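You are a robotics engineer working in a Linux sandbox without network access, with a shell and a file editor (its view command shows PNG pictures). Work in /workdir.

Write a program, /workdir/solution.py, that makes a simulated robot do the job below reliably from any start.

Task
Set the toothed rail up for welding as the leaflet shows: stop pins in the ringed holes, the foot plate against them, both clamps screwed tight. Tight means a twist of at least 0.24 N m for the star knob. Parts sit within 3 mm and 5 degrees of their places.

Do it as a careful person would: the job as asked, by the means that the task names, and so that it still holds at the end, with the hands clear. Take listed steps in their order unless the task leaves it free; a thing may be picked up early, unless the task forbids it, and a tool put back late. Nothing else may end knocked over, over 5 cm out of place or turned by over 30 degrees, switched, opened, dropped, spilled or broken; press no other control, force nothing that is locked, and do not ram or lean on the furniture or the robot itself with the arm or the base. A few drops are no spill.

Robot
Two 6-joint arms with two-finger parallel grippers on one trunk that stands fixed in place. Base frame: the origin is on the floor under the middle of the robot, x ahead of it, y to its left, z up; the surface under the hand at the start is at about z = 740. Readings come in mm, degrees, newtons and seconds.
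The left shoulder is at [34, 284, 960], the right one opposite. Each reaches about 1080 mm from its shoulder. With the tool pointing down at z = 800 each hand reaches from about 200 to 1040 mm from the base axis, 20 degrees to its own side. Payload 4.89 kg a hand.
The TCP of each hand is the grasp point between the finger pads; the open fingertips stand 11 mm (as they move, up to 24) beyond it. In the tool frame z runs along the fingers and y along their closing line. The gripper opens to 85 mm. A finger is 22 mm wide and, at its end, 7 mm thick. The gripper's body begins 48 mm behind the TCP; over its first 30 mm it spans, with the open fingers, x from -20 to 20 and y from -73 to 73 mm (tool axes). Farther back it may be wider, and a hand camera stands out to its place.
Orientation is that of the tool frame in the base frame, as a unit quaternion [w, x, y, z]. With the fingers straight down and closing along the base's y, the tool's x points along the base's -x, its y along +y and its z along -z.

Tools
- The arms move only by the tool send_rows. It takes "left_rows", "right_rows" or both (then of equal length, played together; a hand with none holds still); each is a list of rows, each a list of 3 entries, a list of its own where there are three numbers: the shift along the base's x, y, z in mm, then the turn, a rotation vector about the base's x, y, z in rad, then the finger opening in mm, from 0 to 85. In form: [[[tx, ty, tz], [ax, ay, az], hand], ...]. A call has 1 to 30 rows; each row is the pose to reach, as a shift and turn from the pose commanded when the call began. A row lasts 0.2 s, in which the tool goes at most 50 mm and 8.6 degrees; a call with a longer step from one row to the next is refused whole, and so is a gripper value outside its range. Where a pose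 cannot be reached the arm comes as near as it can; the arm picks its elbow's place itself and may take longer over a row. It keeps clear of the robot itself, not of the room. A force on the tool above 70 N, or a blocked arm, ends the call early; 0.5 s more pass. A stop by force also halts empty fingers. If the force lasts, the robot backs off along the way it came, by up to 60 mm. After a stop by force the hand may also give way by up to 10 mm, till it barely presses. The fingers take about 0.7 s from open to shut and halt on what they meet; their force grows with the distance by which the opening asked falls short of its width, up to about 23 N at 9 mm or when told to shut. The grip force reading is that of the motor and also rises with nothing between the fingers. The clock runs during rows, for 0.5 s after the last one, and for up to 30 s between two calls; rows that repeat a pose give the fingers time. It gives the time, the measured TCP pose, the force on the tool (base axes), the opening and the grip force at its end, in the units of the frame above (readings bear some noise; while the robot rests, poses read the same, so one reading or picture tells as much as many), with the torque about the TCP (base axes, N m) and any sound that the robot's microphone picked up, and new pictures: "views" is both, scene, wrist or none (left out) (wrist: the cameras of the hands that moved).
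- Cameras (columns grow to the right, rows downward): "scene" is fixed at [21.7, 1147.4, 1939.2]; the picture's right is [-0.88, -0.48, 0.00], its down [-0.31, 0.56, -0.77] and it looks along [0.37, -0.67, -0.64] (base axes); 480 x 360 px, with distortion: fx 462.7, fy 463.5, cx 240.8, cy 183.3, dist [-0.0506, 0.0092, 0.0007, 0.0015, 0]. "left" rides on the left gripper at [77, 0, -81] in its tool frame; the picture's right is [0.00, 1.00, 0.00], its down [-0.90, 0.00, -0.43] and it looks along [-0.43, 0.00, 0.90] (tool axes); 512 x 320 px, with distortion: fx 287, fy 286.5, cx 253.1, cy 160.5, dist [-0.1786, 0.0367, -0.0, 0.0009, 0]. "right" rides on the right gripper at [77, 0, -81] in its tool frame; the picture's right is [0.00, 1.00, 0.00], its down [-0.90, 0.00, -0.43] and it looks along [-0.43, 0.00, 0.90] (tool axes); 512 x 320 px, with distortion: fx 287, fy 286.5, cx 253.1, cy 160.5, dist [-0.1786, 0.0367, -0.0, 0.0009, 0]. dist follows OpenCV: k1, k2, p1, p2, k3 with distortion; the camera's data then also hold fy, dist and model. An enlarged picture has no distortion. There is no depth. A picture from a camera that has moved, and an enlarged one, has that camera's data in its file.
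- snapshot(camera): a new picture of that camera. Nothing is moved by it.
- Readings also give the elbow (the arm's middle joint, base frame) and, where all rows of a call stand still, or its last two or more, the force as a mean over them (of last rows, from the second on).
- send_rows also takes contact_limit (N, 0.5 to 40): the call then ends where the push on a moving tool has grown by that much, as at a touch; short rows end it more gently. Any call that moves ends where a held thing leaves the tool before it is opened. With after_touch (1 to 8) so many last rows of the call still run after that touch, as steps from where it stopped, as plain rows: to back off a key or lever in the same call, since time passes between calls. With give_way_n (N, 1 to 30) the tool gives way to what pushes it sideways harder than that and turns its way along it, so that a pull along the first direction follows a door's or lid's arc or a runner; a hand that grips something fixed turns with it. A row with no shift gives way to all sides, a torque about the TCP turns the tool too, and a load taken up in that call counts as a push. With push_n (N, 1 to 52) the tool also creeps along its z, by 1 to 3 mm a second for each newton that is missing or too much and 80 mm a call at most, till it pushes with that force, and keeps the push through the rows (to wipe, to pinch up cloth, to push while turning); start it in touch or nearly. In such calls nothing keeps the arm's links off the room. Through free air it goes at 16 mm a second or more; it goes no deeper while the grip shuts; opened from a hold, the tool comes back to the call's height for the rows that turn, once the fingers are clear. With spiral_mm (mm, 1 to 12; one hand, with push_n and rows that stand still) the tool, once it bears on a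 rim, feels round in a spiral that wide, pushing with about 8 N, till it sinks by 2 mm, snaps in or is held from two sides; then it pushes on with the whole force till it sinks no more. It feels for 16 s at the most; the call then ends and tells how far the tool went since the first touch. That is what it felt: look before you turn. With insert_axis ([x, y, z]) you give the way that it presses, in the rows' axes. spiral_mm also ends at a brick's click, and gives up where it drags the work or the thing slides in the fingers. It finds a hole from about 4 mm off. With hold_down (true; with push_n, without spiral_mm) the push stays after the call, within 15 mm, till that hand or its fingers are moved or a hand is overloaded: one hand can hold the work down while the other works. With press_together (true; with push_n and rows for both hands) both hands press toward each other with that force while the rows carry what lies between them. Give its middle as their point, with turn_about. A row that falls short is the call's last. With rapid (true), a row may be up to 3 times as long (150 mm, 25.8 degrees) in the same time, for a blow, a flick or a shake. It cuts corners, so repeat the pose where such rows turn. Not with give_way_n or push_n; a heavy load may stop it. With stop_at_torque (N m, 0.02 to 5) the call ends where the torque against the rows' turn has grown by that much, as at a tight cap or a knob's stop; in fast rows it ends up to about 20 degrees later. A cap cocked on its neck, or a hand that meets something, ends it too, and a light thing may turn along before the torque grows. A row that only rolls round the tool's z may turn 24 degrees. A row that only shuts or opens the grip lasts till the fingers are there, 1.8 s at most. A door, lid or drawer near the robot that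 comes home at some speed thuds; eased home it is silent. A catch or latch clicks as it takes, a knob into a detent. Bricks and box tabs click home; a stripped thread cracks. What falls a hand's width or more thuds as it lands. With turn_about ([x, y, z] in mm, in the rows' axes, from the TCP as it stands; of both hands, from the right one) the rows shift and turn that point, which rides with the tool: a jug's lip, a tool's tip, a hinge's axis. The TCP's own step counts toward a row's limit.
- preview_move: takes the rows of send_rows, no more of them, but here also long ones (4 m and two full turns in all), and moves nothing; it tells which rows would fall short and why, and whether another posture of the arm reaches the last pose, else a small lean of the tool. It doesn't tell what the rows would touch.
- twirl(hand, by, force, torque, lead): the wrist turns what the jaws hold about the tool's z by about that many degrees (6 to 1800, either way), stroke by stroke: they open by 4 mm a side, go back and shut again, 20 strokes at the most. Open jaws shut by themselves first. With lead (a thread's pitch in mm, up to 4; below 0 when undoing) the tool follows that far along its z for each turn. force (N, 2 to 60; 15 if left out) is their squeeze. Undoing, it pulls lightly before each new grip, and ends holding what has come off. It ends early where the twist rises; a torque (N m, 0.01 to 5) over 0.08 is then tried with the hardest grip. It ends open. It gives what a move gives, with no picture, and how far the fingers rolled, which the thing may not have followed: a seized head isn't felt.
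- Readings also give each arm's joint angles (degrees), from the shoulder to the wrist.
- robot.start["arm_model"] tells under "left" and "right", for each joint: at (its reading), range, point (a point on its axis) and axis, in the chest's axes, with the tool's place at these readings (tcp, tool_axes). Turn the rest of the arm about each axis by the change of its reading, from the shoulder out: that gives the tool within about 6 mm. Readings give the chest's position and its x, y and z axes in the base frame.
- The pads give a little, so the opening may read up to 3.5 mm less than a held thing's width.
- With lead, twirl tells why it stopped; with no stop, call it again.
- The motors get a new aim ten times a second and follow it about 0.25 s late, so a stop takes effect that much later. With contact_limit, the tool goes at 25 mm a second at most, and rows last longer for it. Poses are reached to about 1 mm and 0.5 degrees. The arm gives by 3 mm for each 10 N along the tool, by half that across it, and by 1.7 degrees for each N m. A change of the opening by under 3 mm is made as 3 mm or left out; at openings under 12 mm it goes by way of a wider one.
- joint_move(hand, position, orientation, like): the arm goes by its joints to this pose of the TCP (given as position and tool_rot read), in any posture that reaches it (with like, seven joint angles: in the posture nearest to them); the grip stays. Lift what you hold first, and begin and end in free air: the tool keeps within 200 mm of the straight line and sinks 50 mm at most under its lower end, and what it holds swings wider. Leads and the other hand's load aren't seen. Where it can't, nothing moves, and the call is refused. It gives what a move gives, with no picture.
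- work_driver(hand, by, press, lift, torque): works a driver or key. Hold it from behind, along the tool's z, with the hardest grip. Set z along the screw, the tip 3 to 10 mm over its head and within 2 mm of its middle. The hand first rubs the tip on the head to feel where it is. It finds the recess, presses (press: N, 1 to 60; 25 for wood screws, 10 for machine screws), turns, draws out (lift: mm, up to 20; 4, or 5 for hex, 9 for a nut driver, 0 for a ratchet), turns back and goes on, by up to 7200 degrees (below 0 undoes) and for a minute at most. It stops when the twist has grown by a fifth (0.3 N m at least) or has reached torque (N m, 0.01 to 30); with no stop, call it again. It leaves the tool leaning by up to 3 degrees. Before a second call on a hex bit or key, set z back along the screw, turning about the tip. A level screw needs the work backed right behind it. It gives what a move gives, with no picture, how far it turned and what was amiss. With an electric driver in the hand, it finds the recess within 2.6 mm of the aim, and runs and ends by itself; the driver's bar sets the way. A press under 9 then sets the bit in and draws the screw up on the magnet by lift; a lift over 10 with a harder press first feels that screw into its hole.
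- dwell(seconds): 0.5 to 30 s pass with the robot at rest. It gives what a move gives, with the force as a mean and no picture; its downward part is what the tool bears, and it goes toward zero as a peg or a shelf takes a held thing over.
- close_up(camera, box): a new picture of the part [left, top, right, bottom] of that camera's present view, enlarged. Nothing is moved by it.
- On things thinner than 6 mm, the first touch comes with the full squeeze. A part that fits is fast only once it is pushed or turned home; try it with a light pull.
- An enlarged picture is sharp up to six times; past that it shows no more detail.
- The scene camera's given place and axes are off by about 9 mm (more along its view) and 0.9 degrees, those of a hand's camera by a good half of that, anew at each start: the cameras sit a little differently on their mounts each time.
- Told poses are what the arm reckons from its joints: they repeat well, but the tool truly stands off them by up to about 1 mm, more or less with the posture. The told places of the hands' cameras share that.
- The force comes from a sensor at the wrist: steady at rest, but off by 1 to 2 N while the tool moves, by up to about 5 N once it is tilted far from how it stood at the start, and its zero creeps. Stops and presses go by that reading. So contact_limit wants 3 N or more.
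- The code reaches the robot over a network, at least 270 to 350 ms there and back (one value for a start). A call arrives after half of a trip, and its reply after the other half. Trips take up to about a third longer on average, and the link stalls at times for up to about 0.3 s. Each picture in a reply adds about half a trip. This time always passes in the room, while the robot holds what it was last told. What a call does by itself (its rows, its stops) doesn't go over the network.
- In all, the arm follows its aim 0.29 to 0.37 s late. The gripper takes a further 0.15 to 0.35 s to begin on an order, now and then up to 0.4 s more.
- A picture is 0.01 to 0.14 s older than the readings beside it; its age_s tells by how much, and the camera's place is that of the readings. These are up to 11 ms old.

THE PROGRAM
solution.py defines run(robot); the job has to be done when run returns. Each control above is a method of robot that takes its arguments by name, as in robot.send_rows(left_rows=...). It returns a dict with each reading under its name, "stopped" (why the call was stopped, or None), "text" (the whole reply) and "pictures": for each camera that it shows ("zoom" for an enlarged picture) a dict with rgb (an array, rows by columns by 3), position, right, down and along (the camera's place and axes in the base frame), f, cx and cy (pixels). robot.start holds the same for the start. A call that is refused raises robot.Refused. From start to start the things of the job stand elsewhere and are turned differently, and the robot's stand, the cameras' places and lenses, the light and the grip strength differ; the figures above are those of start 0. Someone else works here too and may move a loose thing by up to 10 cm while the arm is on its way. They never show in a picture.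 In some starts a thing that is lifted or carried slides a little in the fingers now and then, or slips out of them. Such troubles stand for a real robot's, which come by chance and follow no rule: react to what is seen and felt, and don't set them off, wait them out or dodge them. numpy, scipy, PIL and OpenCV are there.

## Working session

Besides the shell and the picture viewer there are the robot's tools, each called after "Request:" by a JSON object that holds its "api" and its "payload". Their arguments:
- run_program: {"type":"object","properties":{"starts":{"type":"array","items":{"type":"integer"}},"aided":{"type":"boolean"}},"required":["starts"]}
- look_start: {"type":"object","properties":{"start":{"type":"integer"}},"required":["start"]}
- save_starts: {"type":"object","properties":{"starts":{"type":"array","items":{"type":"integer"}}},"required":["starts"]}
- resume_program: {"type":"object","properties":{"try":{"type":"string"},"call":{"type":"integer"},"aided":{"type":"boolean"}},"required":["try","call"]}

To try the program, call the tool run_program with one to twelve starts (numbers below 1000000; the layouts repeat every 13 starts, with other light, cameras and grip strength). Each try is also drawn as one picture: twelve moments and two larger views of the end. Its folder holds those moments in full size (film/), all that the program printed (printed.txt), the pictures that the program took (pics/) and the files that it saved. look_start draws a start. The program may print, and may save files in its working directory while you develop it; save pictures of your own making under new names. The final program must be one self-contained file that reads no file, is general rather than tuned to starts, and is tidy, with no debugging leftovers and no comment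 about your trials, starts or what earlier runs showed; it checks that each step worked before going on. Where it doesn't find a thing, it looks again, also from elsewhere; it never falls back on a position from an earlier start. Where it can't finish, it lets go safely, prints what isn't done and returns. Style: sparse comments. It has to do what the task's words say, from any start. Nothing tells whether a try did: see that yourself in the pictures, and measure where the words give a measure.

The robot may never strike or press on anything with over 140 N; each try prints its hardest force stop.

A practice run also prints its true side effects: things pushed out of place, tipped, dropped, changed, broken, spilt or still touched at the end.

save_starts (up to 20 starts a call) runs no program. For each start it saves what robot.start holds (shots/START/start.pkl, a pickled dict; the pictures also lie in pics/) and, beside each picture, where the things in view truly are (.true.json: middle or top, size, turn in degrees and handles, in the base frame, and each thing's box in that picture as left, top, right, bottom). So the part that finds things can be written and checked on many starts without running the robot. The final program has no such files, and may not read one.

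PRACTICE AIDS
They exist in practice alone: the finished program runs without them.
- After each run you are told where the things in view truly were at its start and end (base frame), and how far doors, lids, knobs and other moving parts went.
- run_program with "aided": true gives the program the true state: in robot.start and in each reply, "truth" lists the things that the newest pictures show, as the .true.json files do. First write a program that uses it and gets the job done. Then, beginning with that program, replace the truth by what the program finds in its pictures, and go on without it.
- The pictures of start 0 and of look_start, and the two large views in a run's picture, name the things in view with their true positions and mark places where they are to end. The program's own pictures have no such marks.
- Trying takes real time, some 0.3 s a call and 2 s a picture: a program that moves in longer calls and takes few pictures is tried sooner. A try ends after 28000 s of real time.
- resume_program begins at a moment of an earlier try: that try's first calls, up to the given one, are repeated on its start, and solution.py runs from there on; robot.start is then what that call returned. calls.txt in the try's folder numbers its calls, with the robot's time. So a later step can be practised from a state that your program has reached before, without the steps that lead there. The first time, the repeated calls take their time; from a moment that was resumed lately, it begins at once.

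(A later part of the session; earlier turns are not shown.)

View /tmp/m0.png

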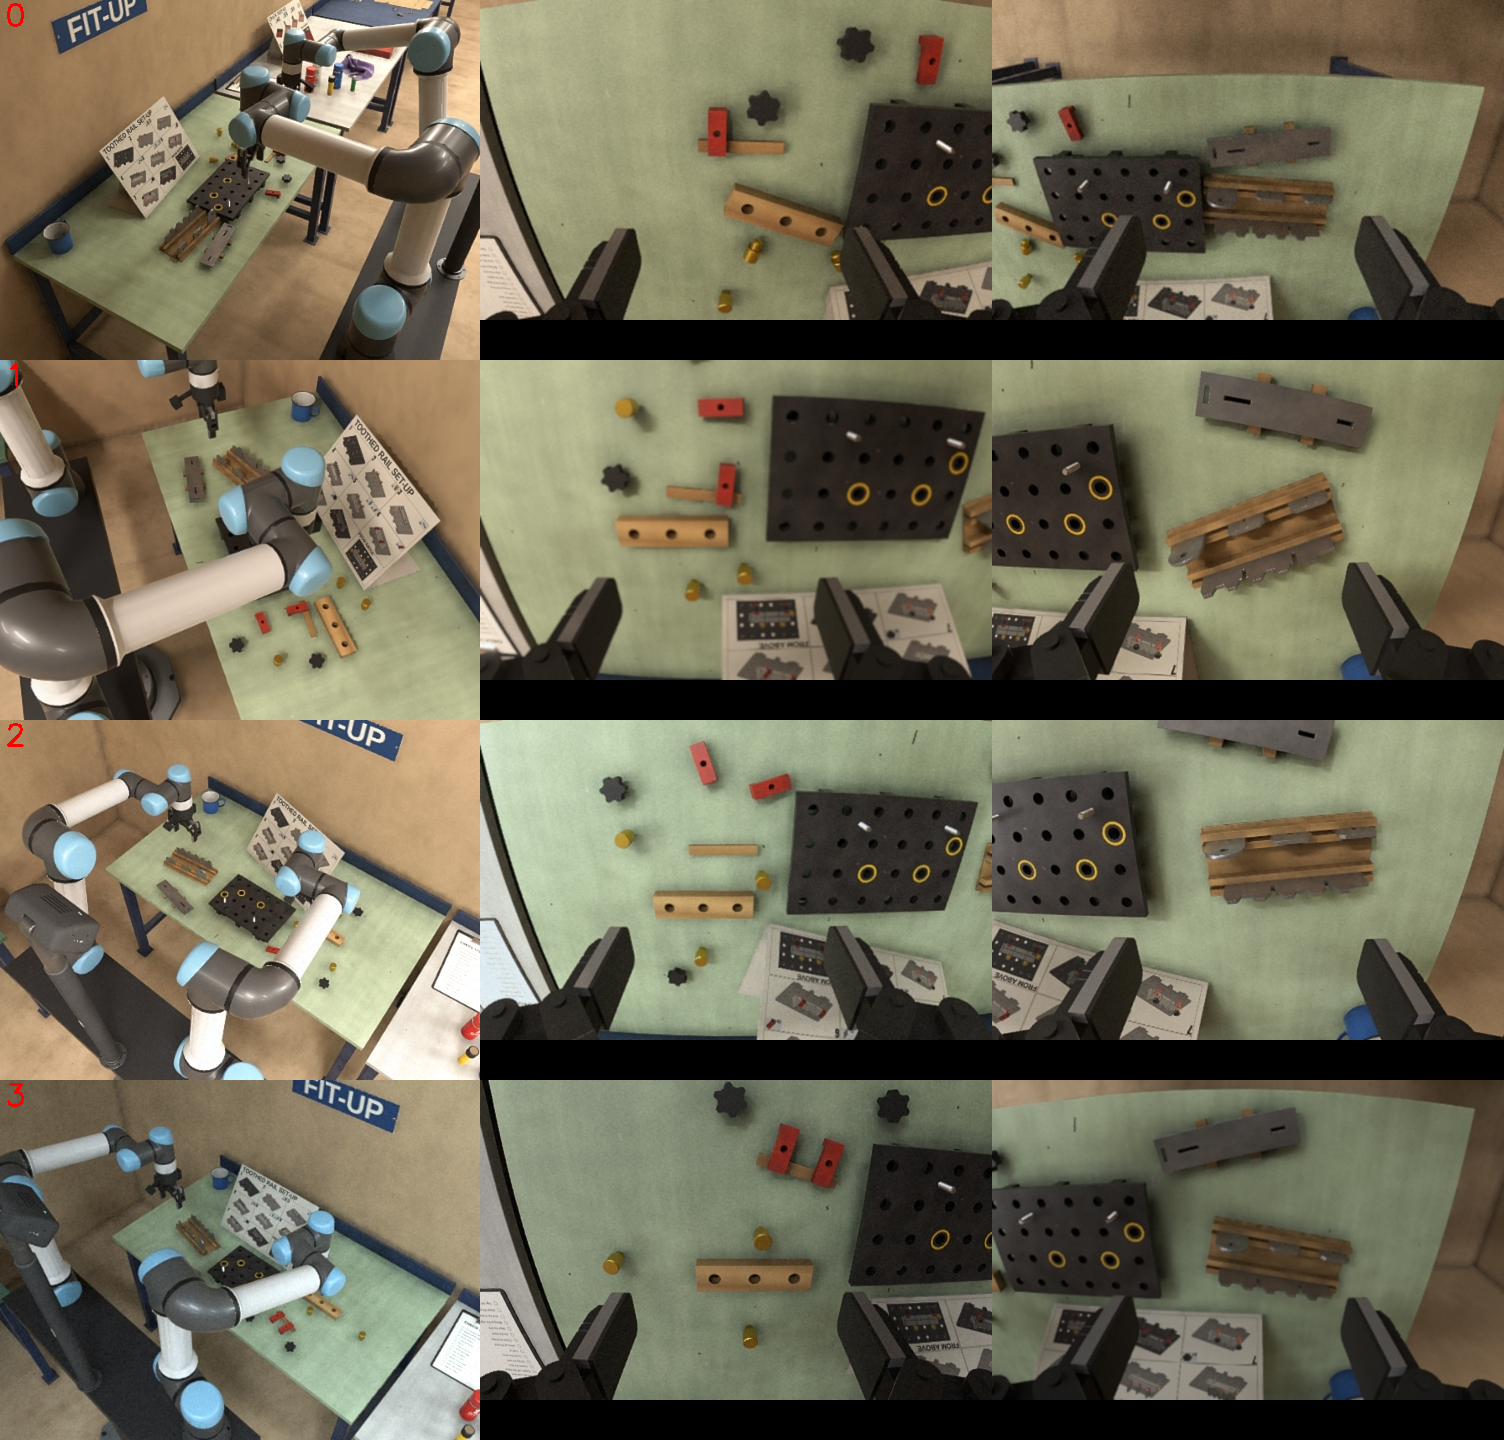

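View /tmp/m1.png

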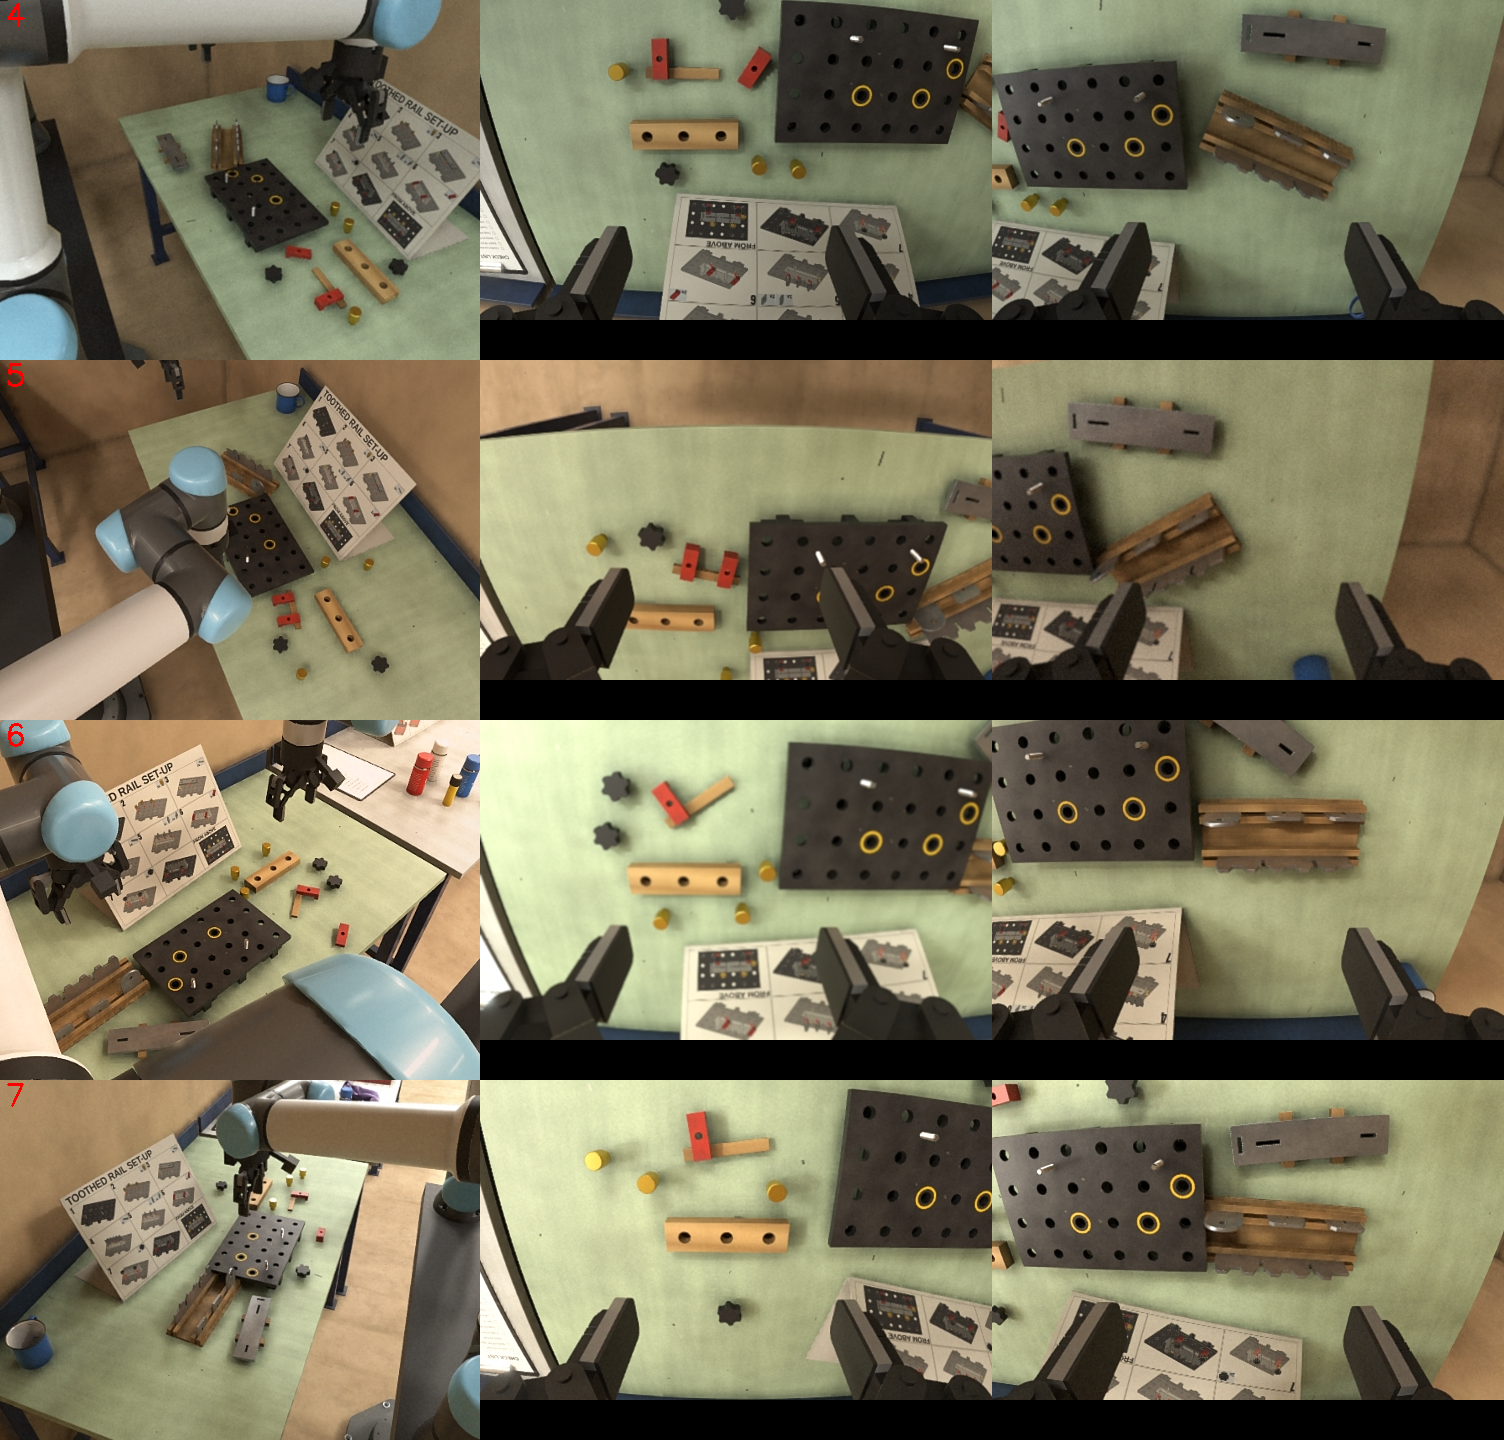

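View /tmp/m2.png

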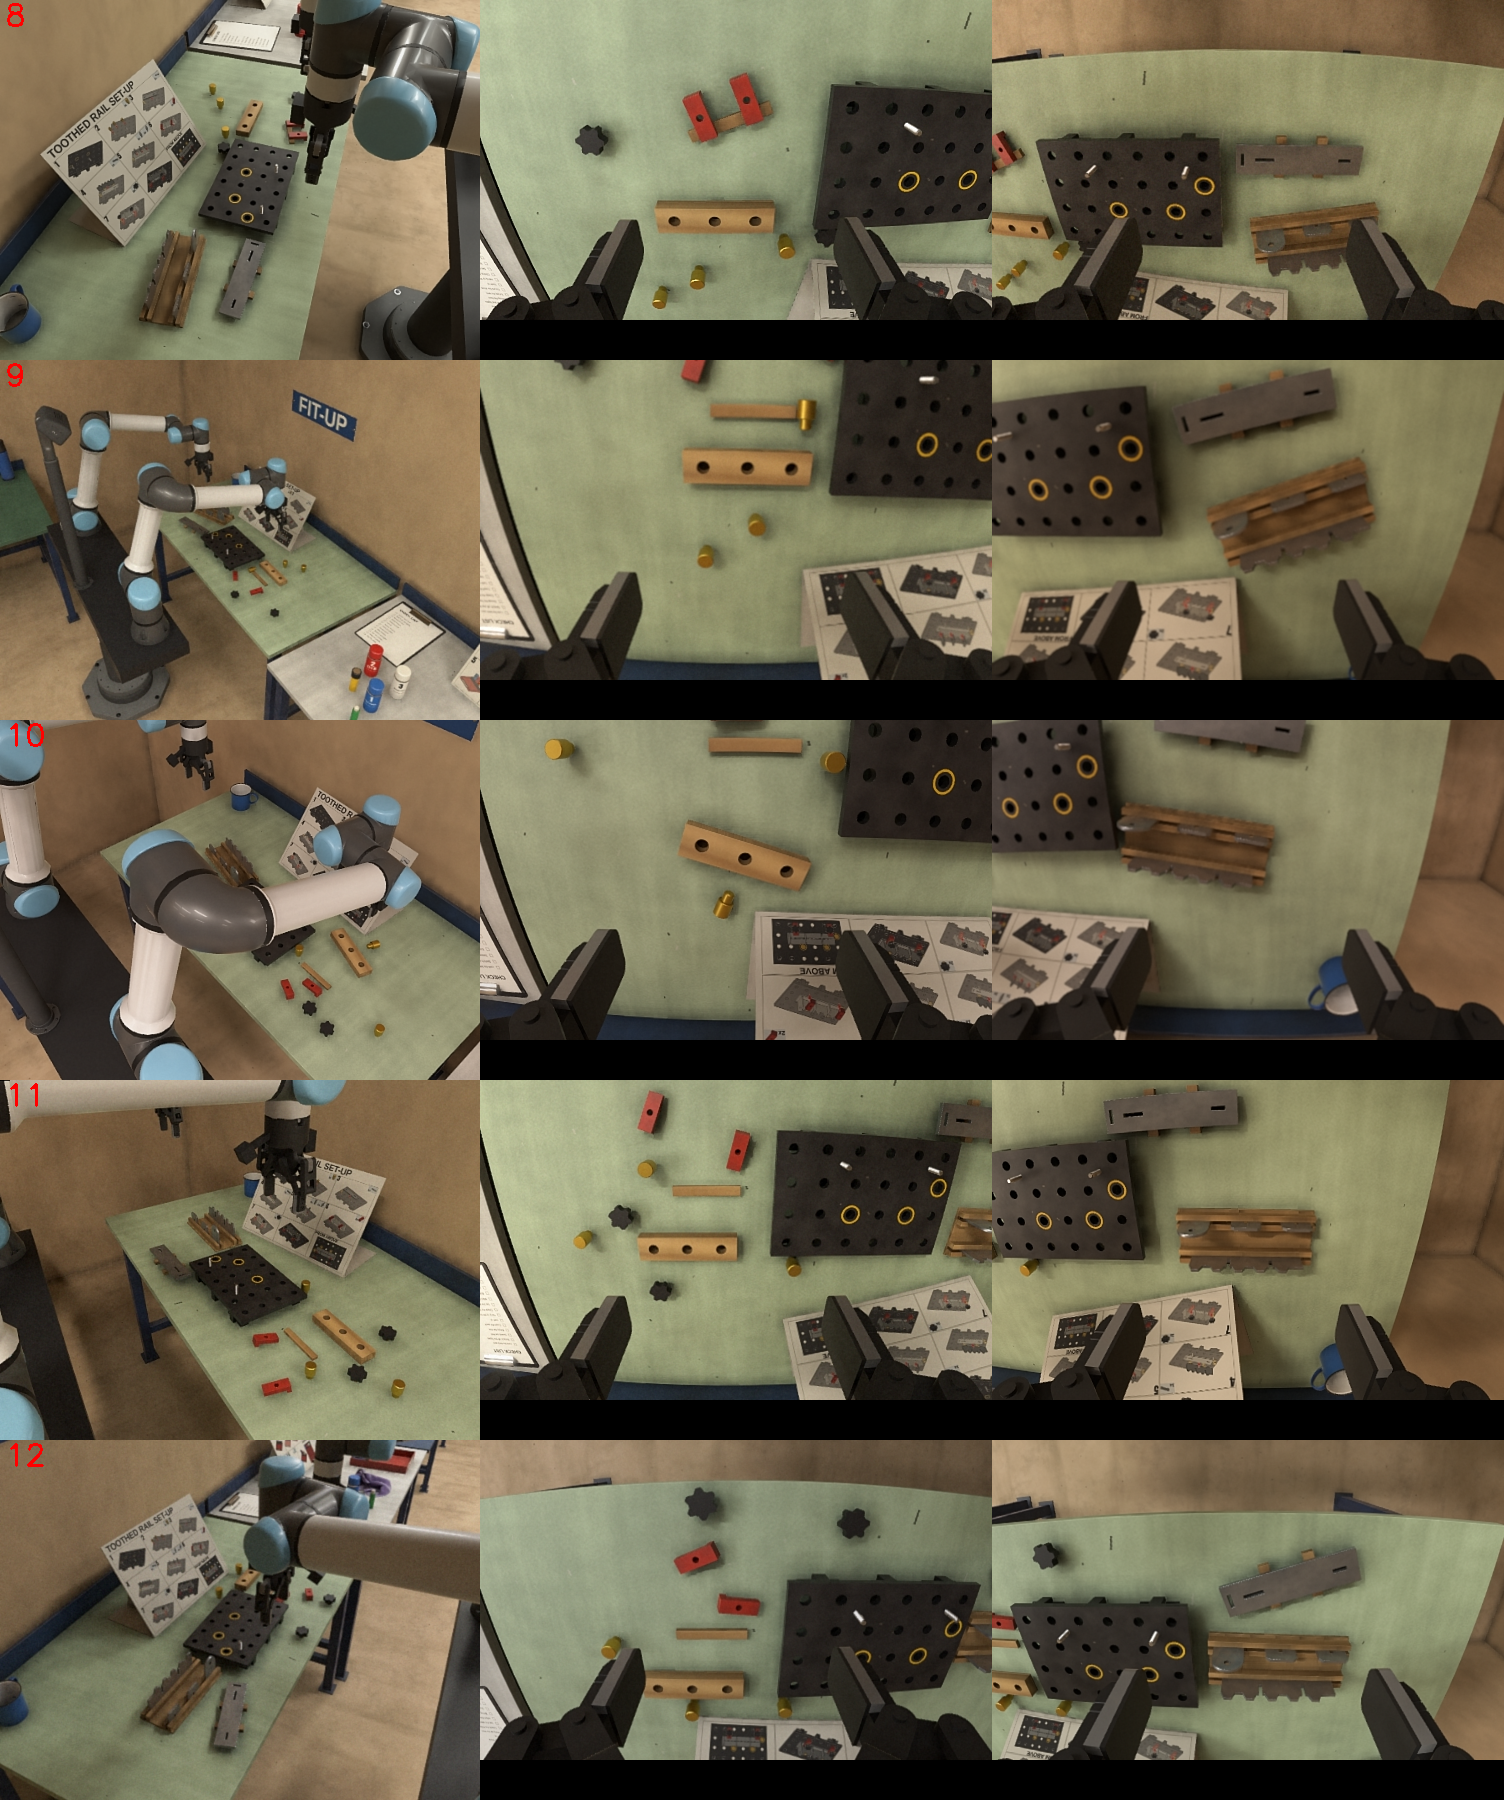

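```bash
cd /workdir; cat > /tmp/tr.py <<'E'
import json,glob,pickle
for s in range(13):
    T={}
    for f in glob.glob(f'shots/{s}/pics/*.true.json'):
        for t in json.load(open(f))['things']:
            T[(t['name'],tuple(t['centre']))]=t
    d=pickle.load(open(f'shots/{s}/start.pkl','rb'))
    print('---',s,d['left_position'],d['right_position'],d['chest position'],d['chest axes'][0], d['left_tool_rot'],d['right_tool_rot'])
    for k in sorted(T):
        t=T[k]; print('  ',t['name'],t['centre'],t['size'] if s==0 else '',t['yaw'],t['tilt'],t['foot_top_z'],{a:b for a,b in t.items() if a not in('name','centre','size','yaw','tilt','foot_top_z','box')} or '')
E
python3 /tmp/tr.py
```

```text
--- 0 [525.2, 196.2, 1111.9] [648.7, -336.5, 1006.2] [-0.1, 0.0, 960.0] [1.0, 0.0004, 0.0] [0.0, -0.001, 1.0, 0.0] [0.0, -0.001, 1.0, 0.0]
   batten [708.0, -330.0, 744.0] [110.0, 16.0, 8.0] -92.0 0 [740.0, 748.0] 
   notched rib [714.0, 239.0, 767.0] [48.0, 5.0, 42.0] -95.0 0 [746.0, 788.0] 
   notched rib [721.0, 321.0, 767.0] [48.0, 5.0, 42.0] -95.0 0 [746.0, 788.0] 
   pin block [814.0, -266.0, 751.0] [170.0, 44.0, 22.0] -111.0 0 [740.0, 762.0] 
   plate holder [746.0, 236.0, 751.0] [230.0, 100.0, 22.0] -95.0 0 [740.0, 762.0] 
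   plate rest [631.0, 238.0, 746.0] [81.0, 70.0, 12.0] -84.0 0 [740.0, 752.0] 
   round-topped end plate [707.0, 157.0, 781.0] [48.0, 5.0, 71.0] -95.0 0 [746.0, 817.0] 
   slotted foot plate [631.0, 235.0, 756.0] [200.0, 50.0, 8.0] -84.0 0 [752.0, 760.0] 
   star knob [579.0, -204.0, 752.0] [35.0, 35.0, 25.0] 53.0 0 [740.0, 765.0] 
   star knob [654.0, -305.0, 752.0] [35.0, 35.0, 25.0] -37.0 0 [740.0, 765.0] 
   stop pin [877.0, -307.0, 752.0] [24.0, 24.0, 38.0] -109.0 90 [738.0, 766.0] 
   stop pin [904.0, -169.0, 752.0] [24.0, 24.0, 38.0] -58.0 90 [738.0, 766.0] 
   stop pin [988.0, -353.0, 759.0] [24.0, 24.0, 38.0] -92.0 0 [740.0, 778.0] 
   strap clamp [590.0, -101.0, 747.0] [22.0, 58.0, 20.0] -83.0 9 [732.0, 761.0] 
   strap clamp [687.0, -359.0, 750.0] [22.0, 58.0, 20.0] -92.0 0 [740.0, 760.0] 
   toothed plate [778.0, 235.0, 776.0] [187.0, 5.0, 61.0] -95.0 0 [746.0, 807.0] 
--- 1 [529.7, 321.3, 1016.2] [563.9, -185.7, 1052.5] [0.0, -0.1, 959.9] [1.0, 0.0, 0.0] [-0.001, 0.0, 1.0, 0.0] [0.0, 0.0, 1.0, 0.0]
   batten [632.0, -220.0, 744.0]  -96.0 0 [740.0, 748.0] 
   notched rib [591.0, 400.0, 767.0]  -68.0 0 [746.0, 788.0] 
   notched rib [621.0, 324.0, 767.0]  -68.0 0 [746.0, 788.0] 
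   pin block [688.0, -270.0, 751.0]  -90.0 0 [740.0, 762.0] 
   plate holder [651.0, 336.0, 751.0]  -68.0 0 [740.0, 762.0] 
   plate rest [483.0, 372.0, 746.0]  -101.0 0 [740.0, 752.0] 
   round-topped end plate [652.0, 248.0, 781.0]  -68.0 0 [746.0, 817.0] 
   slotted foot plate [483.0, 370.0, 756.0]  -101.0 0 [752.0, 760.0] 
   star knob [420.0, -233.0, 752.0]  131.0 0 [740.0, 765.0] 
   star knob [600.0, -343.0, 752.0]  130.0 0 [740.0, 765.0] 
   stop pin [505.0, -311.0, 759.0]  -101.0 0 [740.0, 778.0] 
   stop pin [760.0, -160.0, 759.0]  12.0 0 [740.0, 778.0] 
   stop pin [795.0, -245.0, 759.0]  11.0 0 [740.0, 778.0] 
   strap clamp [509.0, -192.0, 747.0]  -179.0 9 [732.0, 761.0] 
   strap clamp [615.0, -188.0, 750.0]  -96.0 0 [740.0, 760.0] 
   toothed plate [680.0, 350.0, 776.0]  -68.0 0 [746.0, 807.0] 
--- 2 [642.7, 313.8, 1041.5] [612.4, -222.5, 1090.0] [0.1, 0.1, 960.0] [1.0, 0.0, 0.0] [0.0, 0.0, 1.0, 0.0] [0.0, 0.0, 1.0, 0.0]
   batten [690.0, -235.0, 744.0]  -90.0 0 [740.0, 748.0] 
   notched rib [667.0, 450.0, 767.0]  -84.0 0 [746.0, 788.0] 
   notched rib [676.0, 368.0, 767.0]  -84.0 0 [746.0, 788.0] 
   pin block [788.0, -270.0, 751.0]  -90.0 0 [740.0, 762.0] 
   plate holder [708.0, 372.0, 751.0]  -84.0 0 [740.0, 762.0] 
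   plate rest [540.0, 313.0, 746.0]  -101.0 0 [740.0, 752.0] 
   round-topped end plate [685.0, 287.0, 781.0]  -84.0 0 [746.0, 817.0] 
   slotted foot plate [540.0, 311.0, 756.0]  -101.0 0 [752.0, 760.0] 
   star knob [588.0, -394.0, 752.0]  1.0 0 [740.0, 765.0] 
   star knob [953.0, -332.0, 752.0]  153.0 0 [740.0, 765.0] 
   stop pin [663.0, -385.0, 759.0]  -77.0 0 [740.0, 778.0] 
   stop pin [735.0, -172.0, 759.0]  45.0 0 [740.0, 778.0] 
   stop pin [895.0, -279.0, 759.0]  -129.0 0 [740.0, 778.0] 
   strap clamp [557.0, -260.0, 747.0]  109.0 9 [732.0, 761.0] 
   strap clamp [590.0, -164.0, 747.0]  17.0 9 [732.0, 761.0] 
   toothed plate [740.0, 377.0, 776.0]  -84.0 0 [746.0, 807.0] 
--- 3 [519.4, 211.0, 1087.3] [584.6, -399.8, 1031.6] [0.1, -0.0, 960.0] [1.0, 0.0, 0.0] [0.0, 0.0, 1.0, 0.0] [0.0, 0.0, 1.0, 0.0]
   batten [584.0, -317.0, 744.0]  -106.0 0 [740.0, 748.0] 
   notched rib [644.0, 276.0, 767.0]  -101.0 0 [746.0, 788.0] 
   notched rib [660.0, 356.0, 767.0]  -101.0 0 [746.0, 788.0] 
   pin block [738.0, -370.0, 751.0]  -90.0 0 [740.0, 762.0] 
   plate holder [676.0, 270.0, 751.0]  -101.0 0 [740.0, 762.0] 
   plate rest [486.0, 190.0, 746.0]  -77.0 0 [740.0, 752.0] 
   round-topped end plate [629.0, 195.0, 781.0]  -101.0 0 [746.0, 817.0] 
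   slotted foot plate [486.0, 188.0, 756.0]  -77.0 0 [752.0, 760.0] 
   star knob [497.0, -206.0, 752.0]  160.0 0 [740.0, 765.0] 
   star knob [499.0, -404.0, 752.0]  -21.0 0 [740.0, 765.0] 
   stop pin [672.0, -362.0, 759.0]  145.0 0 [740.0, 778.0] 
   stop pin [710.0, -573.0, 759.0]  59.0 0 [740.0, 778.0] 
   stop pin [851.0, -374.0, 759.0]  -15.0 0 [740.0, 778.0] 
   strap clamp [556.0, -340.0, 750.0]  -106.0 0 [740.0, 760.0] 
   strap clamp [572.0, -282.0, 750.0]  -106.0 0 [740.0, 760.0] 
   toothed plate [707.0, 265.0, 776.0]  -101.0 0 [746.0, 807.0] 
--- 4 [534.7, 167.8, 1085.5] [612.4, -297.5, 1097.3] [-0.2, -0.1, 959.9] [1.0, 0.0004, 0.0] [-0.002, 0.0, 1.0, 0.0] [0.0, -0.001, 1.0, 0.0]
   batten [593.0, -369.0, 744.0]  -92.0 0 [740.0, 748.0] 
   notched rib [604.0, 229.0, 767.0]  -115.0 0 [746.0, 788.0] 
   notched rib [638.0, 304.0, 767.0]  -115.0 0 [746.0, 788.0] 
   pin block [688.0, -370.0, 751.0]  -90.0 0 [740.0, 762.0] 
   plate holder [633.0, 216.0, 751.0]  -115.0 0 [740.0, 762.0] 
   plate rest [465.0, 261.0, 746.0]  -93.0 0 [740.0, 752.0] 
   round-topped end plate [569.0, 155.0, 781.0]  -115.0 0 [746.0, 817.0] 
   slotted foot plate [464.0, 259.0, 756.0]  -93.0 0 [752.0, 760.0] 
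   star knob [499.0, -294.0, 752.0]  92.0 0 [740.0, 765.0] 
   star knob [756.0, -403.0, 752.0]  -8.0 0 [740.0, 765.0] 
   stop pin [585.0, -458.0, 759.0]  86.0 0 [740.0, 778.0] 
   stop pin [737.0, -252.0, 759.0]  137.0 0 [740.0, 778.0] 
   stop pin [745.0, -187.0, 759.0]  61.0 0 [740.0, 778.0] 
   strap clamp [571.0, -398.0, 750.0]  -92.0 0 [740.0, 760.0] 
   strap clamp [586.0, -262.0, 747.0]  -121.0 9 [732.0, 761.0] 
   toothed plate [662.0, 204.0, 776.0]  -115.0 0 [746.0, 807.0] 
--- 5 [658.7, 461.6, 1049.9] [551.1, -105.6, 1032.5] [-0.0, 0.1, 959.9] [1.0, 0.0, 0.0] [0.0, 0.0, 1.0, 0.0] [0.001, 0.0, 1.0, 0.0]
   batten [748.0, -146.0, 744.0]  -103.0 0 [740.0, 748.0] 
   notched rib [747.0, 392.0, 767.0]  -62.0 0 [746.0, 788.0] 
   notched rib [784.0, 319.0, 767.0]  -62.0 0 [746.0, 788.0] 
   pin block [838.0, -220.0, 751.0]  -90.0 0 [740.0, 762.0] 
   plate holder [813.0, 334.0, 751.0]  -62.0 0 [740.0, 762.0] 
   plate rest [617.0, 326.0, 746.0]  -98.0 0 [740.0, 752.0] 
   round-topped end plate [822.0, 246.0, 781.0]  -62.0 0 [746.0, 817.0] 
   slotted foot plate [617.0, 324.0, 756.0]  -98.0 0 [752.0, 760.0] 
   star knob [671.0, -221.0, 752.0]  93.0 0 [740.0, 765.0] 
   star knob [870.0, -363.0, 752.0]  49.0 0 [740.0, 765.0] 
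   stop pin [682.0, -307.0, 759.0]  62.0 0 [740.0, 778.0] 
   stop pin [890.0, -62.0, 759.0]  108.0 0 [740.0, 778.0] 
   stop pin [996.0, -117.0, 759.0]  -94.0 0 [740.0, 778.0] 
   strap clamp [721.0, -170.0, 750.0]  -103.0 0 [740.0, 760.0] 
   strap clamp [734.0, -112.0, 750.0]  -103.0 0 [740.0, 760.0] 
   toothed plate [840.0, 350.0, 776.0]  -62.0 0 [746.0, 807.0] 
--- 6 [615.8, 190.9, 1066.2] [583.3, -249.9, 1052.6] [0.1, -0.1, 959.8] [1.0, 0.0, 0.0] [0.0, 0.001, 1.0, 0.0] [0.0, 0.001, 1.0, 0.001]
   batten [574.0, -295.0, 744.0]  -56.0 0 [740.0, 748.0] 
   notched rib [630.0, 326.0, 767.0]  -89.0 0 [746.0, 788.0] 
   notched rib [631.0, 244.0, 767.0]  -89.0 0 [746.0, 788.0] 
   pin block [688.0, -320.0, 751.0]  -90.0 0 [740.0, 762.0] 
   plate holder [663.0, 245.0, 751.0]  -89.0 0 [740.0, 762.0] 
   plate rest [506.0, 187.0, 746.0]  -126.0 0 [740.0, 752.0] 
   round-topped end plate [631.0, 162.0, 781.0]  -89.0 0 [746.0, 817.0] 
   slotted foot plate [504.0, 185.0, 756.0]  -126.0 0 [752.0, 760.0] 
   star knob [547.0, -405.0, 752.0]  140.0 0 [740.0, 765.0] 
   star knob [617.0, -429.0, 752.0]  -158.0 0 [740.0, 765.0] 
   stop pin [668.0, -197.0, 759.0]  102.0 0 [740.0, 778.0] 
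   stop pin [742.0, -231.0, 759.0]  -15.0 0 [740.0, 778.0] 
   stop pin [754.0, -359.0, 759.0]  75.0 0 [740.0, 778.0] 
   strap clamp [425.0, -288.0, 747.0]  30.0 9 [732.0, 761.0] 
   strap clamp [573.0, -332.0, 750.0]  -56.0 0 [740.0, 760.0] 
   toothed plate [695.0, 246.0, 776.0]  -89.0 0 [746.0, 807.0] 
--- 7 [547.5, 119.2, 1054.1] [603.3, -359.6, 1034.1] [0.2, -0.1, 960.1] [1.0, 0.0004, 0.0] [0.0, 0.0, 1.0, 0.0] [0.0, 0.0, 1.0, -0.001]
   batten [571.0, -371.0, 744.0]  -82.0 0 [740.0, 748.0] 
   notched rib [615.0, 179.0, 767.0]  -94.0 0 [746.0, 788.0] 
   notched rib [620.0, 261.0, 767.0]  -94.0 0 [746.0, 788.0] 
   pin block [688.0, -370.0, 751.0]  -90.0 0 [740.0, 762.0] 
   plate holder [647.0, 177.0, 751.0]  -94.0 0 [740.0, 762.0] 
   plate rest [509.0, 208.0, 746.0]  -83.0 0 [740.0, 752.0] 
   round-topped end plate [610.0, 97.0, 781.0]  -94.0 0 [746.0, 817.0] 
   slotted foot plate [510.0, 206.0, 756.0]  -83.0 0 [752.0, 760.0] 
   star knob [447.0, -28.0, 752.0]  30.0 0 [740.0, 765.0] 
   star knob [823.0, -365.0, 752.0]  -143.0 0 [740.0, 765.0] 
   stop pin [579.0, -534.0, 759.0]  -41.0 0 [740.0, 778.0] 
   stop pin [609.0, -469.0, 759.0]  -54.0 0 [740.0, 778.0] 
   stop pin [619.0, -307.0, 759.0]  -153.0 0 [740.0, 778.0] 
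   strap clamp [440.0, -218.0, 747.0]  -175.0 9 [732.0, 761.0] 
   strap clamp [554.0, -404.0, 750.0]  -82.0 0 [740.0, 760.0] 
   toothed plate [679.0, 176.0, 776.0]  -94.0 0 [746.0, 807.0] 
--- 8 [521.2, 206.5, 1086.7] [615.9, -241.1, 1006.5] [0.0, 0.3, 960.0] [1.0, 0.0, 0.0] [0.0, 0.0, 1.0, 0.0] [0.0, 0.0, 1.0, 0.0]
   batten [646.0, -247.0, 744.0]  -69.0 0 [740.0, 748.0] 
   notched rib [743.0, 415.0, 767.0]  -82.0 0 [746.0, 788.0] 
   notched rib [755.0, 334.0, 767.0]  -82.0 0 [746.0, 788.0] 
   pin block [788.0, -270.0, 751.0]  -90.0 0 [740.0, 762.0] 
   plate holder [787.0, 338.0, 751.0]  -82.0 0 [740.0, 762.0] 
   plate rest [631.0, 297.0, 746.0]  -90.0 0 [740.0, 752.0] 
   round-topped end plate [767.0, 253.0, 781.0]  -82.0 0 [746.0, 817.0] 
   slotted foot plate [631.0, 294.0, 756.0]  -90.0 0 [752.0, 760.0] 
   star knob [662.0, -427.0, 752.0]  174.0 0 [740.0, 765.0] 
   star knob [819.0, -99.0, 752.0]  25.0 0 [740.0, 765.0] 
   stop pin [837.0, -164.0, 759.0]  116.0 0 [740.0, 778.0] 
   stop pin [905.0, -302.0, 759.0]  -72.0 0 [740.0, 778.0] 
   stop pin [960.0, -374.0, 759.0]  72.0 0 [740.0, 778.0] 
   strap clamp [615.0, -226.0, 750.0]  -69.0 0 [740.0, 760.0] 
   strap clamp [637.0, -282.0, 750.0]  -69.0 0 [740.0, 760.0] 
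   toothed plate [818.0, 345.0, 776.0]  -82.0 0 [746.0, 807.0] 
--- 9 [635.9, 183.9, 1044.1] [689.9, -355.6, 1046.2] [0.1, 0.0, 960.0] [1.0, 0.0004, 0.0] [0.0, -0.001, 1.0, 0.0] [0.001, -0.001, 1.0, -0.002]
   batten [640.0, -335.0, 744.0]  -90.0 0 [740.0, 748.0] 
   notched rib [665.0, 324.0, 767.0]  -70.0 0 [746.0, 788.0] 
   notched rib [693.0, 247.0, 767.0]  -70.0 0 [746.0, 788.0] 
   pin block [712.0, -341.0, 751.0]  -91.0 0 [740.0, 762.0] 
   plate holder [723.0, 258.0, 751.0]  -70.0 0 [740.0, 762.0] 
   plate rest [571.0, 204.0, 746.0]  -76.0 0 [740.0, 752.0] 
   round-topped end plate [721.0, 170.0, 781.0]  -70.0 0 [746.0, 817.0] 
   slotted foot plate [571.0, 201.0, 756.0]  -76.0 0 [752.0, 760.0] 
   star knob [477.0, -378.0, 752.0]  -9.0 0 [740.0, 765.0] 
   star knob [562.0, -565.0, 752.0]  137.0 0 [740.0, 765.0] 
   stop pin [643.0, -267.0, 752.0]  -90.0 90 [738.0, 766.0] 
   stop pin [793.0, -326.0, 759.0]  -149.0 0 [740.0, 778.0] 
   stop pin [847.0, -399.0, 759.0]  -111.0 0 [740.0, 778.0] 
   strap clamp [551.0, -260.0, 747.0]  -30.0 9 [732.0, 761.0] 
   strap clamp [575.0, -405.0, 747.0]  72.0 9 [732.0, 761.0] 
   toothed plate [753.0, 270.0, 776.0]  -70.0 0 [746.0, 807.0] 
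--- 10 [631.7, 270.2, 1084.1] [664.7, -359.8, 1031.2] [0.1, 0.3, 959.9] [1.0, 0.0004, 0.0] [0.0, 0.0, 1.0, 0.0] [0.001, -0.001, 1.0, -0.003]
   batten [590.0, -335.0, 744.0]  -90.0 0 [740.0, 748.0] 
   notched rib [664.0, 194.0, 767.0]  -100.0 0 [746.0, 788.0] 
   notched rib [678.0, 275.0, 767.0]  -100.0 0 [746.0, 788.0] 
   pin block [729.0, -345.0, 751.0]  -108.0 0 [740.0, 762.0] 
   plate holder [695.0, 188.0, 751.0]  -100.0 0 [740.0, 762.0] 
   plate rest [518.0, 246.0, 746.0]  -99.0 0 [740.0, 752.0] 
   round-topped end plate [650.0, 113.0, 781.0]  -100.0 0 [746.0, 817.0] 
   slotted foot plate [517.0, 244.0, 756.0]  -99.0 0 [752.0, 760.0] 
   star knob [485.0, -476.0, 752.0]  69.0 0 [740.0, 765.0] 
   star knob [493.0, -403.0, 752.0]  149.0 0 [740.0, 765.0] 
   stop pin [584.0, -569.0, 759.0]  51.0 0 [740.0, 778.0] 
   stop pin [606.0, -247.0, 759.0]  8.0 0 [740.0, 778.0] 
   stop pin [802.0, -372.0, 752.0]  -112.0 90 [738.0, 766.0] 
   strap clamp [493.0, -316.0, 747.0]  -26.0 9 [732.0, 761.0] 
   strap clamp [552.0, -357.0, 747.0]  0.0 9 [732.0, 761.0] 
   toothed plate [727.0, 184.0, 776.0]  -100.0 0 [746.0, 807.0] 
--- 11 [591.3, 295.7, 1112.7] [594.6, -248.6, 1108.5] [-0.3, -0.0, 960.0] [1.0, 0.0, 0.0] [0.0, -0.001, 1.0, 0.0] [0.0, 0.0, 1.0, 0.0]
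   batten [640.0, -285.0, 744.0]  -90.0 0 [740.0, 748.0] 
   notched rib [682.0, 296.0, 767.0]  -91.0 0 [746.0, 788.0] 
   notched rib [683.0, 378.0, 767.0]  -91.0 0 [746.0, 788.0] 
   pin block [738.0, -320.0, 751.0]  -90.0 0 [740.0, 762.0] 
   plate holder [714.0, 296.0, 751.0]  -91.0 0 [740.0, 762.0] 
   plate rest [506.0, 187.0, 746.0]  -88.0 0 [740.0, 752.0] 
   round-topped end plate [680.0, 214.0, 781.0]  -91.0 0 [746.0, 817.0] 
   slotted foot plate [506.0, 185.0, 756.0]  -88.0 0 [752.0, 760.0] 
   star knob [680.0, -428.0, 752.0]  101.0 0 [740.0, 765.0] 
   star knob [828.0, -377.0, 752.0]  -65.0 0 [740.0, 765.0] 
   stop pin [598.0, -372.0, 759.0]  48.0 0 [740.0, 778.0] 
   stop pin [718.0, -503.0, 759.0]  -31.0 0 [740.0, 778.0] 
   stop pin [772.0, -136.0, 759.0]  -27.0 0 [740.0, 778.0] 
   strap clamp [518.0, -364.0, 747.0]  70.0 9 [732.0, 761.0] 
   strap clamp [576.0, -235.0, 747.0]  -104.0 9 [732.0, 761.0] 
   toothed plate [746.0, 296.0, 776.0]  -91.0 0 [746.0, 807.0] 
--- 12 [537.5, 159.7, 1063.7] [586.4, -301.1, 1029.2] [0.0, -0.2, 960.1] [1.0, 0.0, 0.0] [0.001, 0.0, 1.0, -0.001] [0.0, 0.0, 1.0, 0.0]
   batten [740.0, -335.0, 744.0]  -90.0 0 [740.0, 748.0] 
   notched rib [728.0, 209.0, 767.0]  -93.0 0 [746.0, 788.0] 
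   notched rib [732.0, 291.0, 767.0]  -93.0 0 [746.0, 788.0] 
   pin block [838.0, -370.0, 751.0]  -90.0 0 [740.0, 762.0] 
   plate holder [760.0, 207.0, 751.0]  -93.0 0 [740.0, 762.0] 
   plate rest [613.0, 220.0, 746.0]  -72.0 0 [740.0, 752.0] 
   round-topped end plate [724.0, 127.0, 781.0]  -93.0 0 [746.0, 817.0] 
   slotted foot plate [614.0, 218.0, 756.0]  -72.0 0 [752.0, 760.0] 
   star knob [545.0, -341.0, 752.0]  -20.0 0 [740.0, 765.0] 
   star knob [567.0, -146.0, 752.0]  -113.0 0 [740.0, 765.0] 
   stop pin [755.0, -491.0, 759.0]  -124.0 0 [740.0, 778.0] 
   stop pin [880.0, -214.0, 759.0]  107.0 0 [740.0, 778.0] 
   stop pin [887.0, -373.0, 759.0]  -41.0 0 [740.0, 778.0] 
   strap clamp [618.0, -351.0, 747.0]  -156.0 9 [732.0, 761.0] 
   strap clamp [689.0, -294.0, 747.0]  -10.0 9 [732.0, 761.0] 
   toothed plate [792.0, 207.0, 776.0]  -93.0 0 [746.0, 807.0] 
```

```bash
mkdir -p /workdir/dev && cd /workdir && cat > dev/base.py <<'E'
import numpy as np, cv2, pickle
from scipy.spatial.transform import Rotation as Rot

DOWN = np.diag([-1.0, 1.0, -1.0])

def rz(d): return Rot.from_euler('z', d, degrees=True).as_matrix()
def ry(d): return Rot.from_euler('y', d, degrees=True).as_matrix()
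def rx(d): return Rot.from_euler('x', d, degrees=True).as_matrix()
def qmat(q): return Rot.from_quat([q[1], q[2], q[3], q[0]]).as_matrix()

class Arm:
    def __init__(s, robot, name):
        s.r, s.n = robot, name
        s.read(robot.start); s.p = s.mp.copy(); s.R = s.mR.copy(); s.g = 85.0
    def read(s, o):
        s.o = o
        s.mp = np.array(o[s.n + '_position'], float); s.mR = qmat(o[s.n + '_tool_rot'])
        s.w = o[s.n + '_gripper_width']; s.F = np.array(o[s.n + '_contact_force'])
    def go(s, p=None, R=None, g=None, step=45, **kw):
        p = s.p if p is None else np.array(p, float); R = s.R if R is None else R
        g = s.g if g is None else g
        while True:
            d = p - s.p; rv = Rot.from_matrix(R @ s.R.T).as_rotvec()
            n = max(1, int(np.ceil(max(np.linalg.norm(d) / step, np.degrees(np.linalg.norm(rv)) / 8))))
            m = min(n, 30)
            rows = [[(d * (i + 1) / n).tolist(), (rv * (i + 1) / n).tolist(), g] for i in range(m)]
            o = s.r.send_rows(**{s.n + '_rows': rows}, **kw)
            s.read(o); s.g = g
            s.p = s.p + d * m / n; s.R = Rot.from_rotvec(rv * m / n).as_matrix() @ s.R
            if o['stopped']:
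                print('stopped', o['stopped']); s.p = s.mp.copy(); s.R = s.mR.copy(); return o
            if m == n: return o
E
cat > dev/e1.py <<'E'
def run(robot):
    L, R = Arm(robot, 'left'), Arm(robot, 'right')
    o = robot.close_up(camera='scene', box=[30, 50, 220, 255]); print(o['text']); print({k:(v if k!='rgb' else v.shape) for k,v in o['pictures']['zoom'].items()})
    R.go([600, -400, 1050])
    o = L.go([780, 80, 1060], ry(-25) @ DOWN, views='wrist'); print(o['text'])
    for b in ([100,0,400,190],[100,60,250,160],[200,60,350,160],[100,130,250,230],[200,130,350,230]):
        o = robot.close_up(camera='left', box=b); print({k:(v if k!='rgb' else v.shape) for k,v in o['pictures']['zoom'].items()})
E
cat dev/base.py dev/e1.py > solution.py
```

```text
(no output)
```

Request:
{"api": "run_program", "payload": {"starts": [8]}}

```text
start 8: the program ran to its end; ended at 7 s after 8 calls; force stops 0; side effects: none; picture: runs/002_start8/film.png
truly, at the start (base frame, mm): stop pin middle [837.0, -164.0, 759.0], turned 116.0 degrees; stop pin middle [905.0, -302.0, 759.0], turned -72.0 degrees; stop pin middle [960.0, -374.0, 759.0], turned 72.0 degrees; slotted foot plate middle [631.0, 294.0, 756.0], turned -90.0 degrees; toothed plate middle [818.0, 345.0, 776.0], turned -82.0 degrees; notched rib middle [743.0, 415.0, 767.0], turned -82.0 degrees; notched rib middle [755.0, 334.0, 767.0], turned -82.0 degrees; round-topped end plate middle [767.0, 253.0, 781.0], turned -82.0 degrees; strap clamp middle [615.0, -226.0, 750.0], turned -69.0 degrees; strap clamp middle [637.0, -282.0, 750.0], turned -69.0 degrees; star knob middle [819.0, -99.0, 752.0], turned 25.0 degrees; star knob middle [662.0, -427.0, 752.0], turned 174.0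 degrees; batten middle [646.0, -247.0, 744.0], turned -69.0 degrees; pin block middle [788.0, -270.0, 751.0], turned -90.0 degrees; plate rest middle [631.0, 297.0, 746.0], turned -90.0 degrees; plate holder middle [787.0, 338.0, 751.0], turned -82.0 degrees
truly, at the end (base frame, mm): stop pin middle [837.0, -164.0, 759.0], turned 116.0 degrees; stop pin middle [905.0, -302.0, 759.0], turned -72.0 degrees; stop pin middle [960.0, -374.0, 759.0], turned 72.0 degrees; slotted foot plate middle [631.0, 294.0, 756.0], turned -90.0 degrees; toothed plate middle [818.0, 345.0, 776.0], turned -82.0 degrees; notched rib middle [743.0, 415.0, 767.0], turned -82.0 degrees; notched rib middle [755.0, 334.0, 767.0], turned -82.0 degrees; round-topped end plate middle [767.0, 253.0, 781.0], turned -82.0 degrees; strap clamp middle [615.0, -226.0, 750.0], turned -69.0 degrees; strap clamp middle [637.0, -282.0, 750.0], turned -69.0 degrees; star knob middle [819.0, -99.0, 752.0], turned 25.0 degrees; star knob middle [662.0, -427.0, 752.0], turned 174.0 degrees; leaflet middle [1008.0, 81.0, 873.0], turned -98.0 degrees; batten middle [646.0, -247.0, 744.0], turned -69.0 degrees; pin block middle [788.0, -270.0, 751.0], turned -90.0 degrees; plate holder middle [787.0, 338.0, 751.0], turned -82.0 degrees
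1.71 times; it has an f, cx and cy of its own
{'position': array([ 495.8,  692.6, 1553.5]), 'right': array([-0.9539, -0.3   ,  0.    ]), 'down': array([-0.2244,  0.7134, -0.6638]), 'along': array([ 0.1991, -0.6333, -0.7479]), 'f': 657.6, 'cx': 437.2, 'cy': 233.5, 'age_s': 0.046, 'rgb': (358, 480, 3)}
clock: 4.4
left_position: [779.9, 79.9, 1059.5]
left_tool_rot: [0.215, -0.002, 0.977, 0.0]
left_contact_force: [-0.6, -0.5, 1.0]
left_wrist_torque: [0.04, 0.0, 0.02]
left_gripper_width: 85.2
left_gripper_force: 0.0
left_joint angles: [17.9, 31.0, 0.0, 71.6, 126.2, 97.4, 16.5]
left_elbow: [266.0, 345.9, 1323.9]
right_position: [599.8, -400.1, 1049.9]
right_tool_rot: [0.001, 0.0, 1.0, 0.0]
right_contact_force: [0.3, -0.3, -0.2]
right_wrist_torque: [0.04, 0.04, 0.0]
right_gripper_width: 85.2
right_gripper_force: 0.0
right_joint angles: [-12.2, 5.6, 0.0, 97.8, 103.5, 90.0, -12.2]
right_elbow: [102.1, -422.0, 1383.0]
left joints allow a turn about the tool's z of: [190.0, -150.0]
chest position: [0.0, 0.2, 960.0]
chest axes: [[1.0, -0.0001, 0.0], [0.0001, 1.0, 0.0001], [0.0, -0.0001, 1.0]]
{'position': array([ 675.3,   80.4, 1100.7]), 'right': array([-0.0021,  1.    , -0.0044]), 'down': array([0.6363, 0.0048, 0.7713]), 'along': array([ 0.7713, -0.0012, -0.6364]), 'f': 430.6, 'cx': 262.5, 'cy': 272.9, 'age_s': 0.029, 'rgb': (320, 512, 3)}
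{'position': array([ 675.3,   80.4, 1101. ]), 'right': array([-0.0021,  1.    , -0.0044]), 'down': array([0.6363, 0.0047, 0.7714]), 'along': array([ 0.7714, -0.0012, -0.6363]), 'f': 844.6, 'cx': 504.9, 'cy': 321.4, 'age_s': 0.02, 'rgb': (320, 512, 3)}
{'position': array([ 675.3,   80.4, 1101. ]), 'right': array([-0.0021,  1.    , -0.0044]), 'down': array([0.6363, 0.0047, 0.7714]), 'along': array([ 0.7714, -0.0011, -0.6363]), 'f': 877.4, 'cx': 184.9, 'cy': 321.4, 'age_s': 0.025, 'rgb': (320, 512, 3)}
{'position': array([ 675.3,   80.4, 1101. ]), 'right': array([-0.0021,  1.    , -0.0044]), 'down': array([0.6363, 0.0047, 0.7714]), 'along': array([ 0.7714, -0.0011, -0.6363]), 'f': 859.8, 'cx': 506.3, 'cy': 96.8, 'age_s': 0.046, 'rgb': (320, 512, 3)}
{'position': array([ 675.3,   80.4, 1101. ]), 'right': array([-0.0021,  1.    , -0.0044]), 'down': array([0.6363, 0.0047, 0.7714]), 'along': array([ 0.7714, -0.0012, -0.6363]), 'f': 891.3, 'cx': 184.7, 'cy': 96.9, 'age_s': 0.017, 'rgb': (320, 512, 3)}
```

```bash
cd /workdir; ls -R runs/002_start8; cat runs/002_start8/calls.txt; cd runs/002_start8/pics; python3 -c "
import cv2,glob,numpy as np
f=sorted(glob.glob('*.png')); print(f)
z=[cv2.rotate(cv2.imread(x),cv2.ROTATE_180) for x in f if 'zoom' in x][1:]
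l=cv2.rotate(cv2.imread([x for x in f if 'left' in x][-1]),cv2.ROTATE_180)
cv2.imwrite('/tmp/a.png',np.vstack([np.hstack([l,z[0]]),np.hstack([z[4],z[3]]),np.hstack([z[2],z[1]])]))
"
```

```text
runs/002_start8:
calls.txt
film
film.png
pics
printed.txt
solution.py

runs/002_start8/film:
00_0s.png
01_0s.png
02_0s.png
03_5s.png
04_5s.png
05_5s.png
06_5s.png
07_5s.png
08_5s.png
09_7s.png
10_7s.png
11_7s.png

runs/002_start8/pics:
000_left.json
000_left.png
000_right.json
000_right.png
000_scene.json
000_scene.png
001_zoom.json
001_zoom.png
003_left.json
003_left.png
004_zoom.json
004_zoom.png
005_zoom.json
005_zoom.png
007_zoom.json
007_zoom.png
008_zoom.json
008_zoom.png
009_zoom.json
009_zoom.png
1 0.2 s close_up
2 2.0 s send_rows
3 4.4 s send_rows
4 4.8 s close_up
5 5.3 s close_up
6 5.7 s close_up
7 6.2 s close_up
8 6.7 s close_up
['000_left.png', '000_right.png', '000_scene.png', '001_zoom.png', '003_left.png', '004_zoom.png', '005_zoom.png', '007_zoom.png', '008_zoom.png', '009_zoom.png']
```

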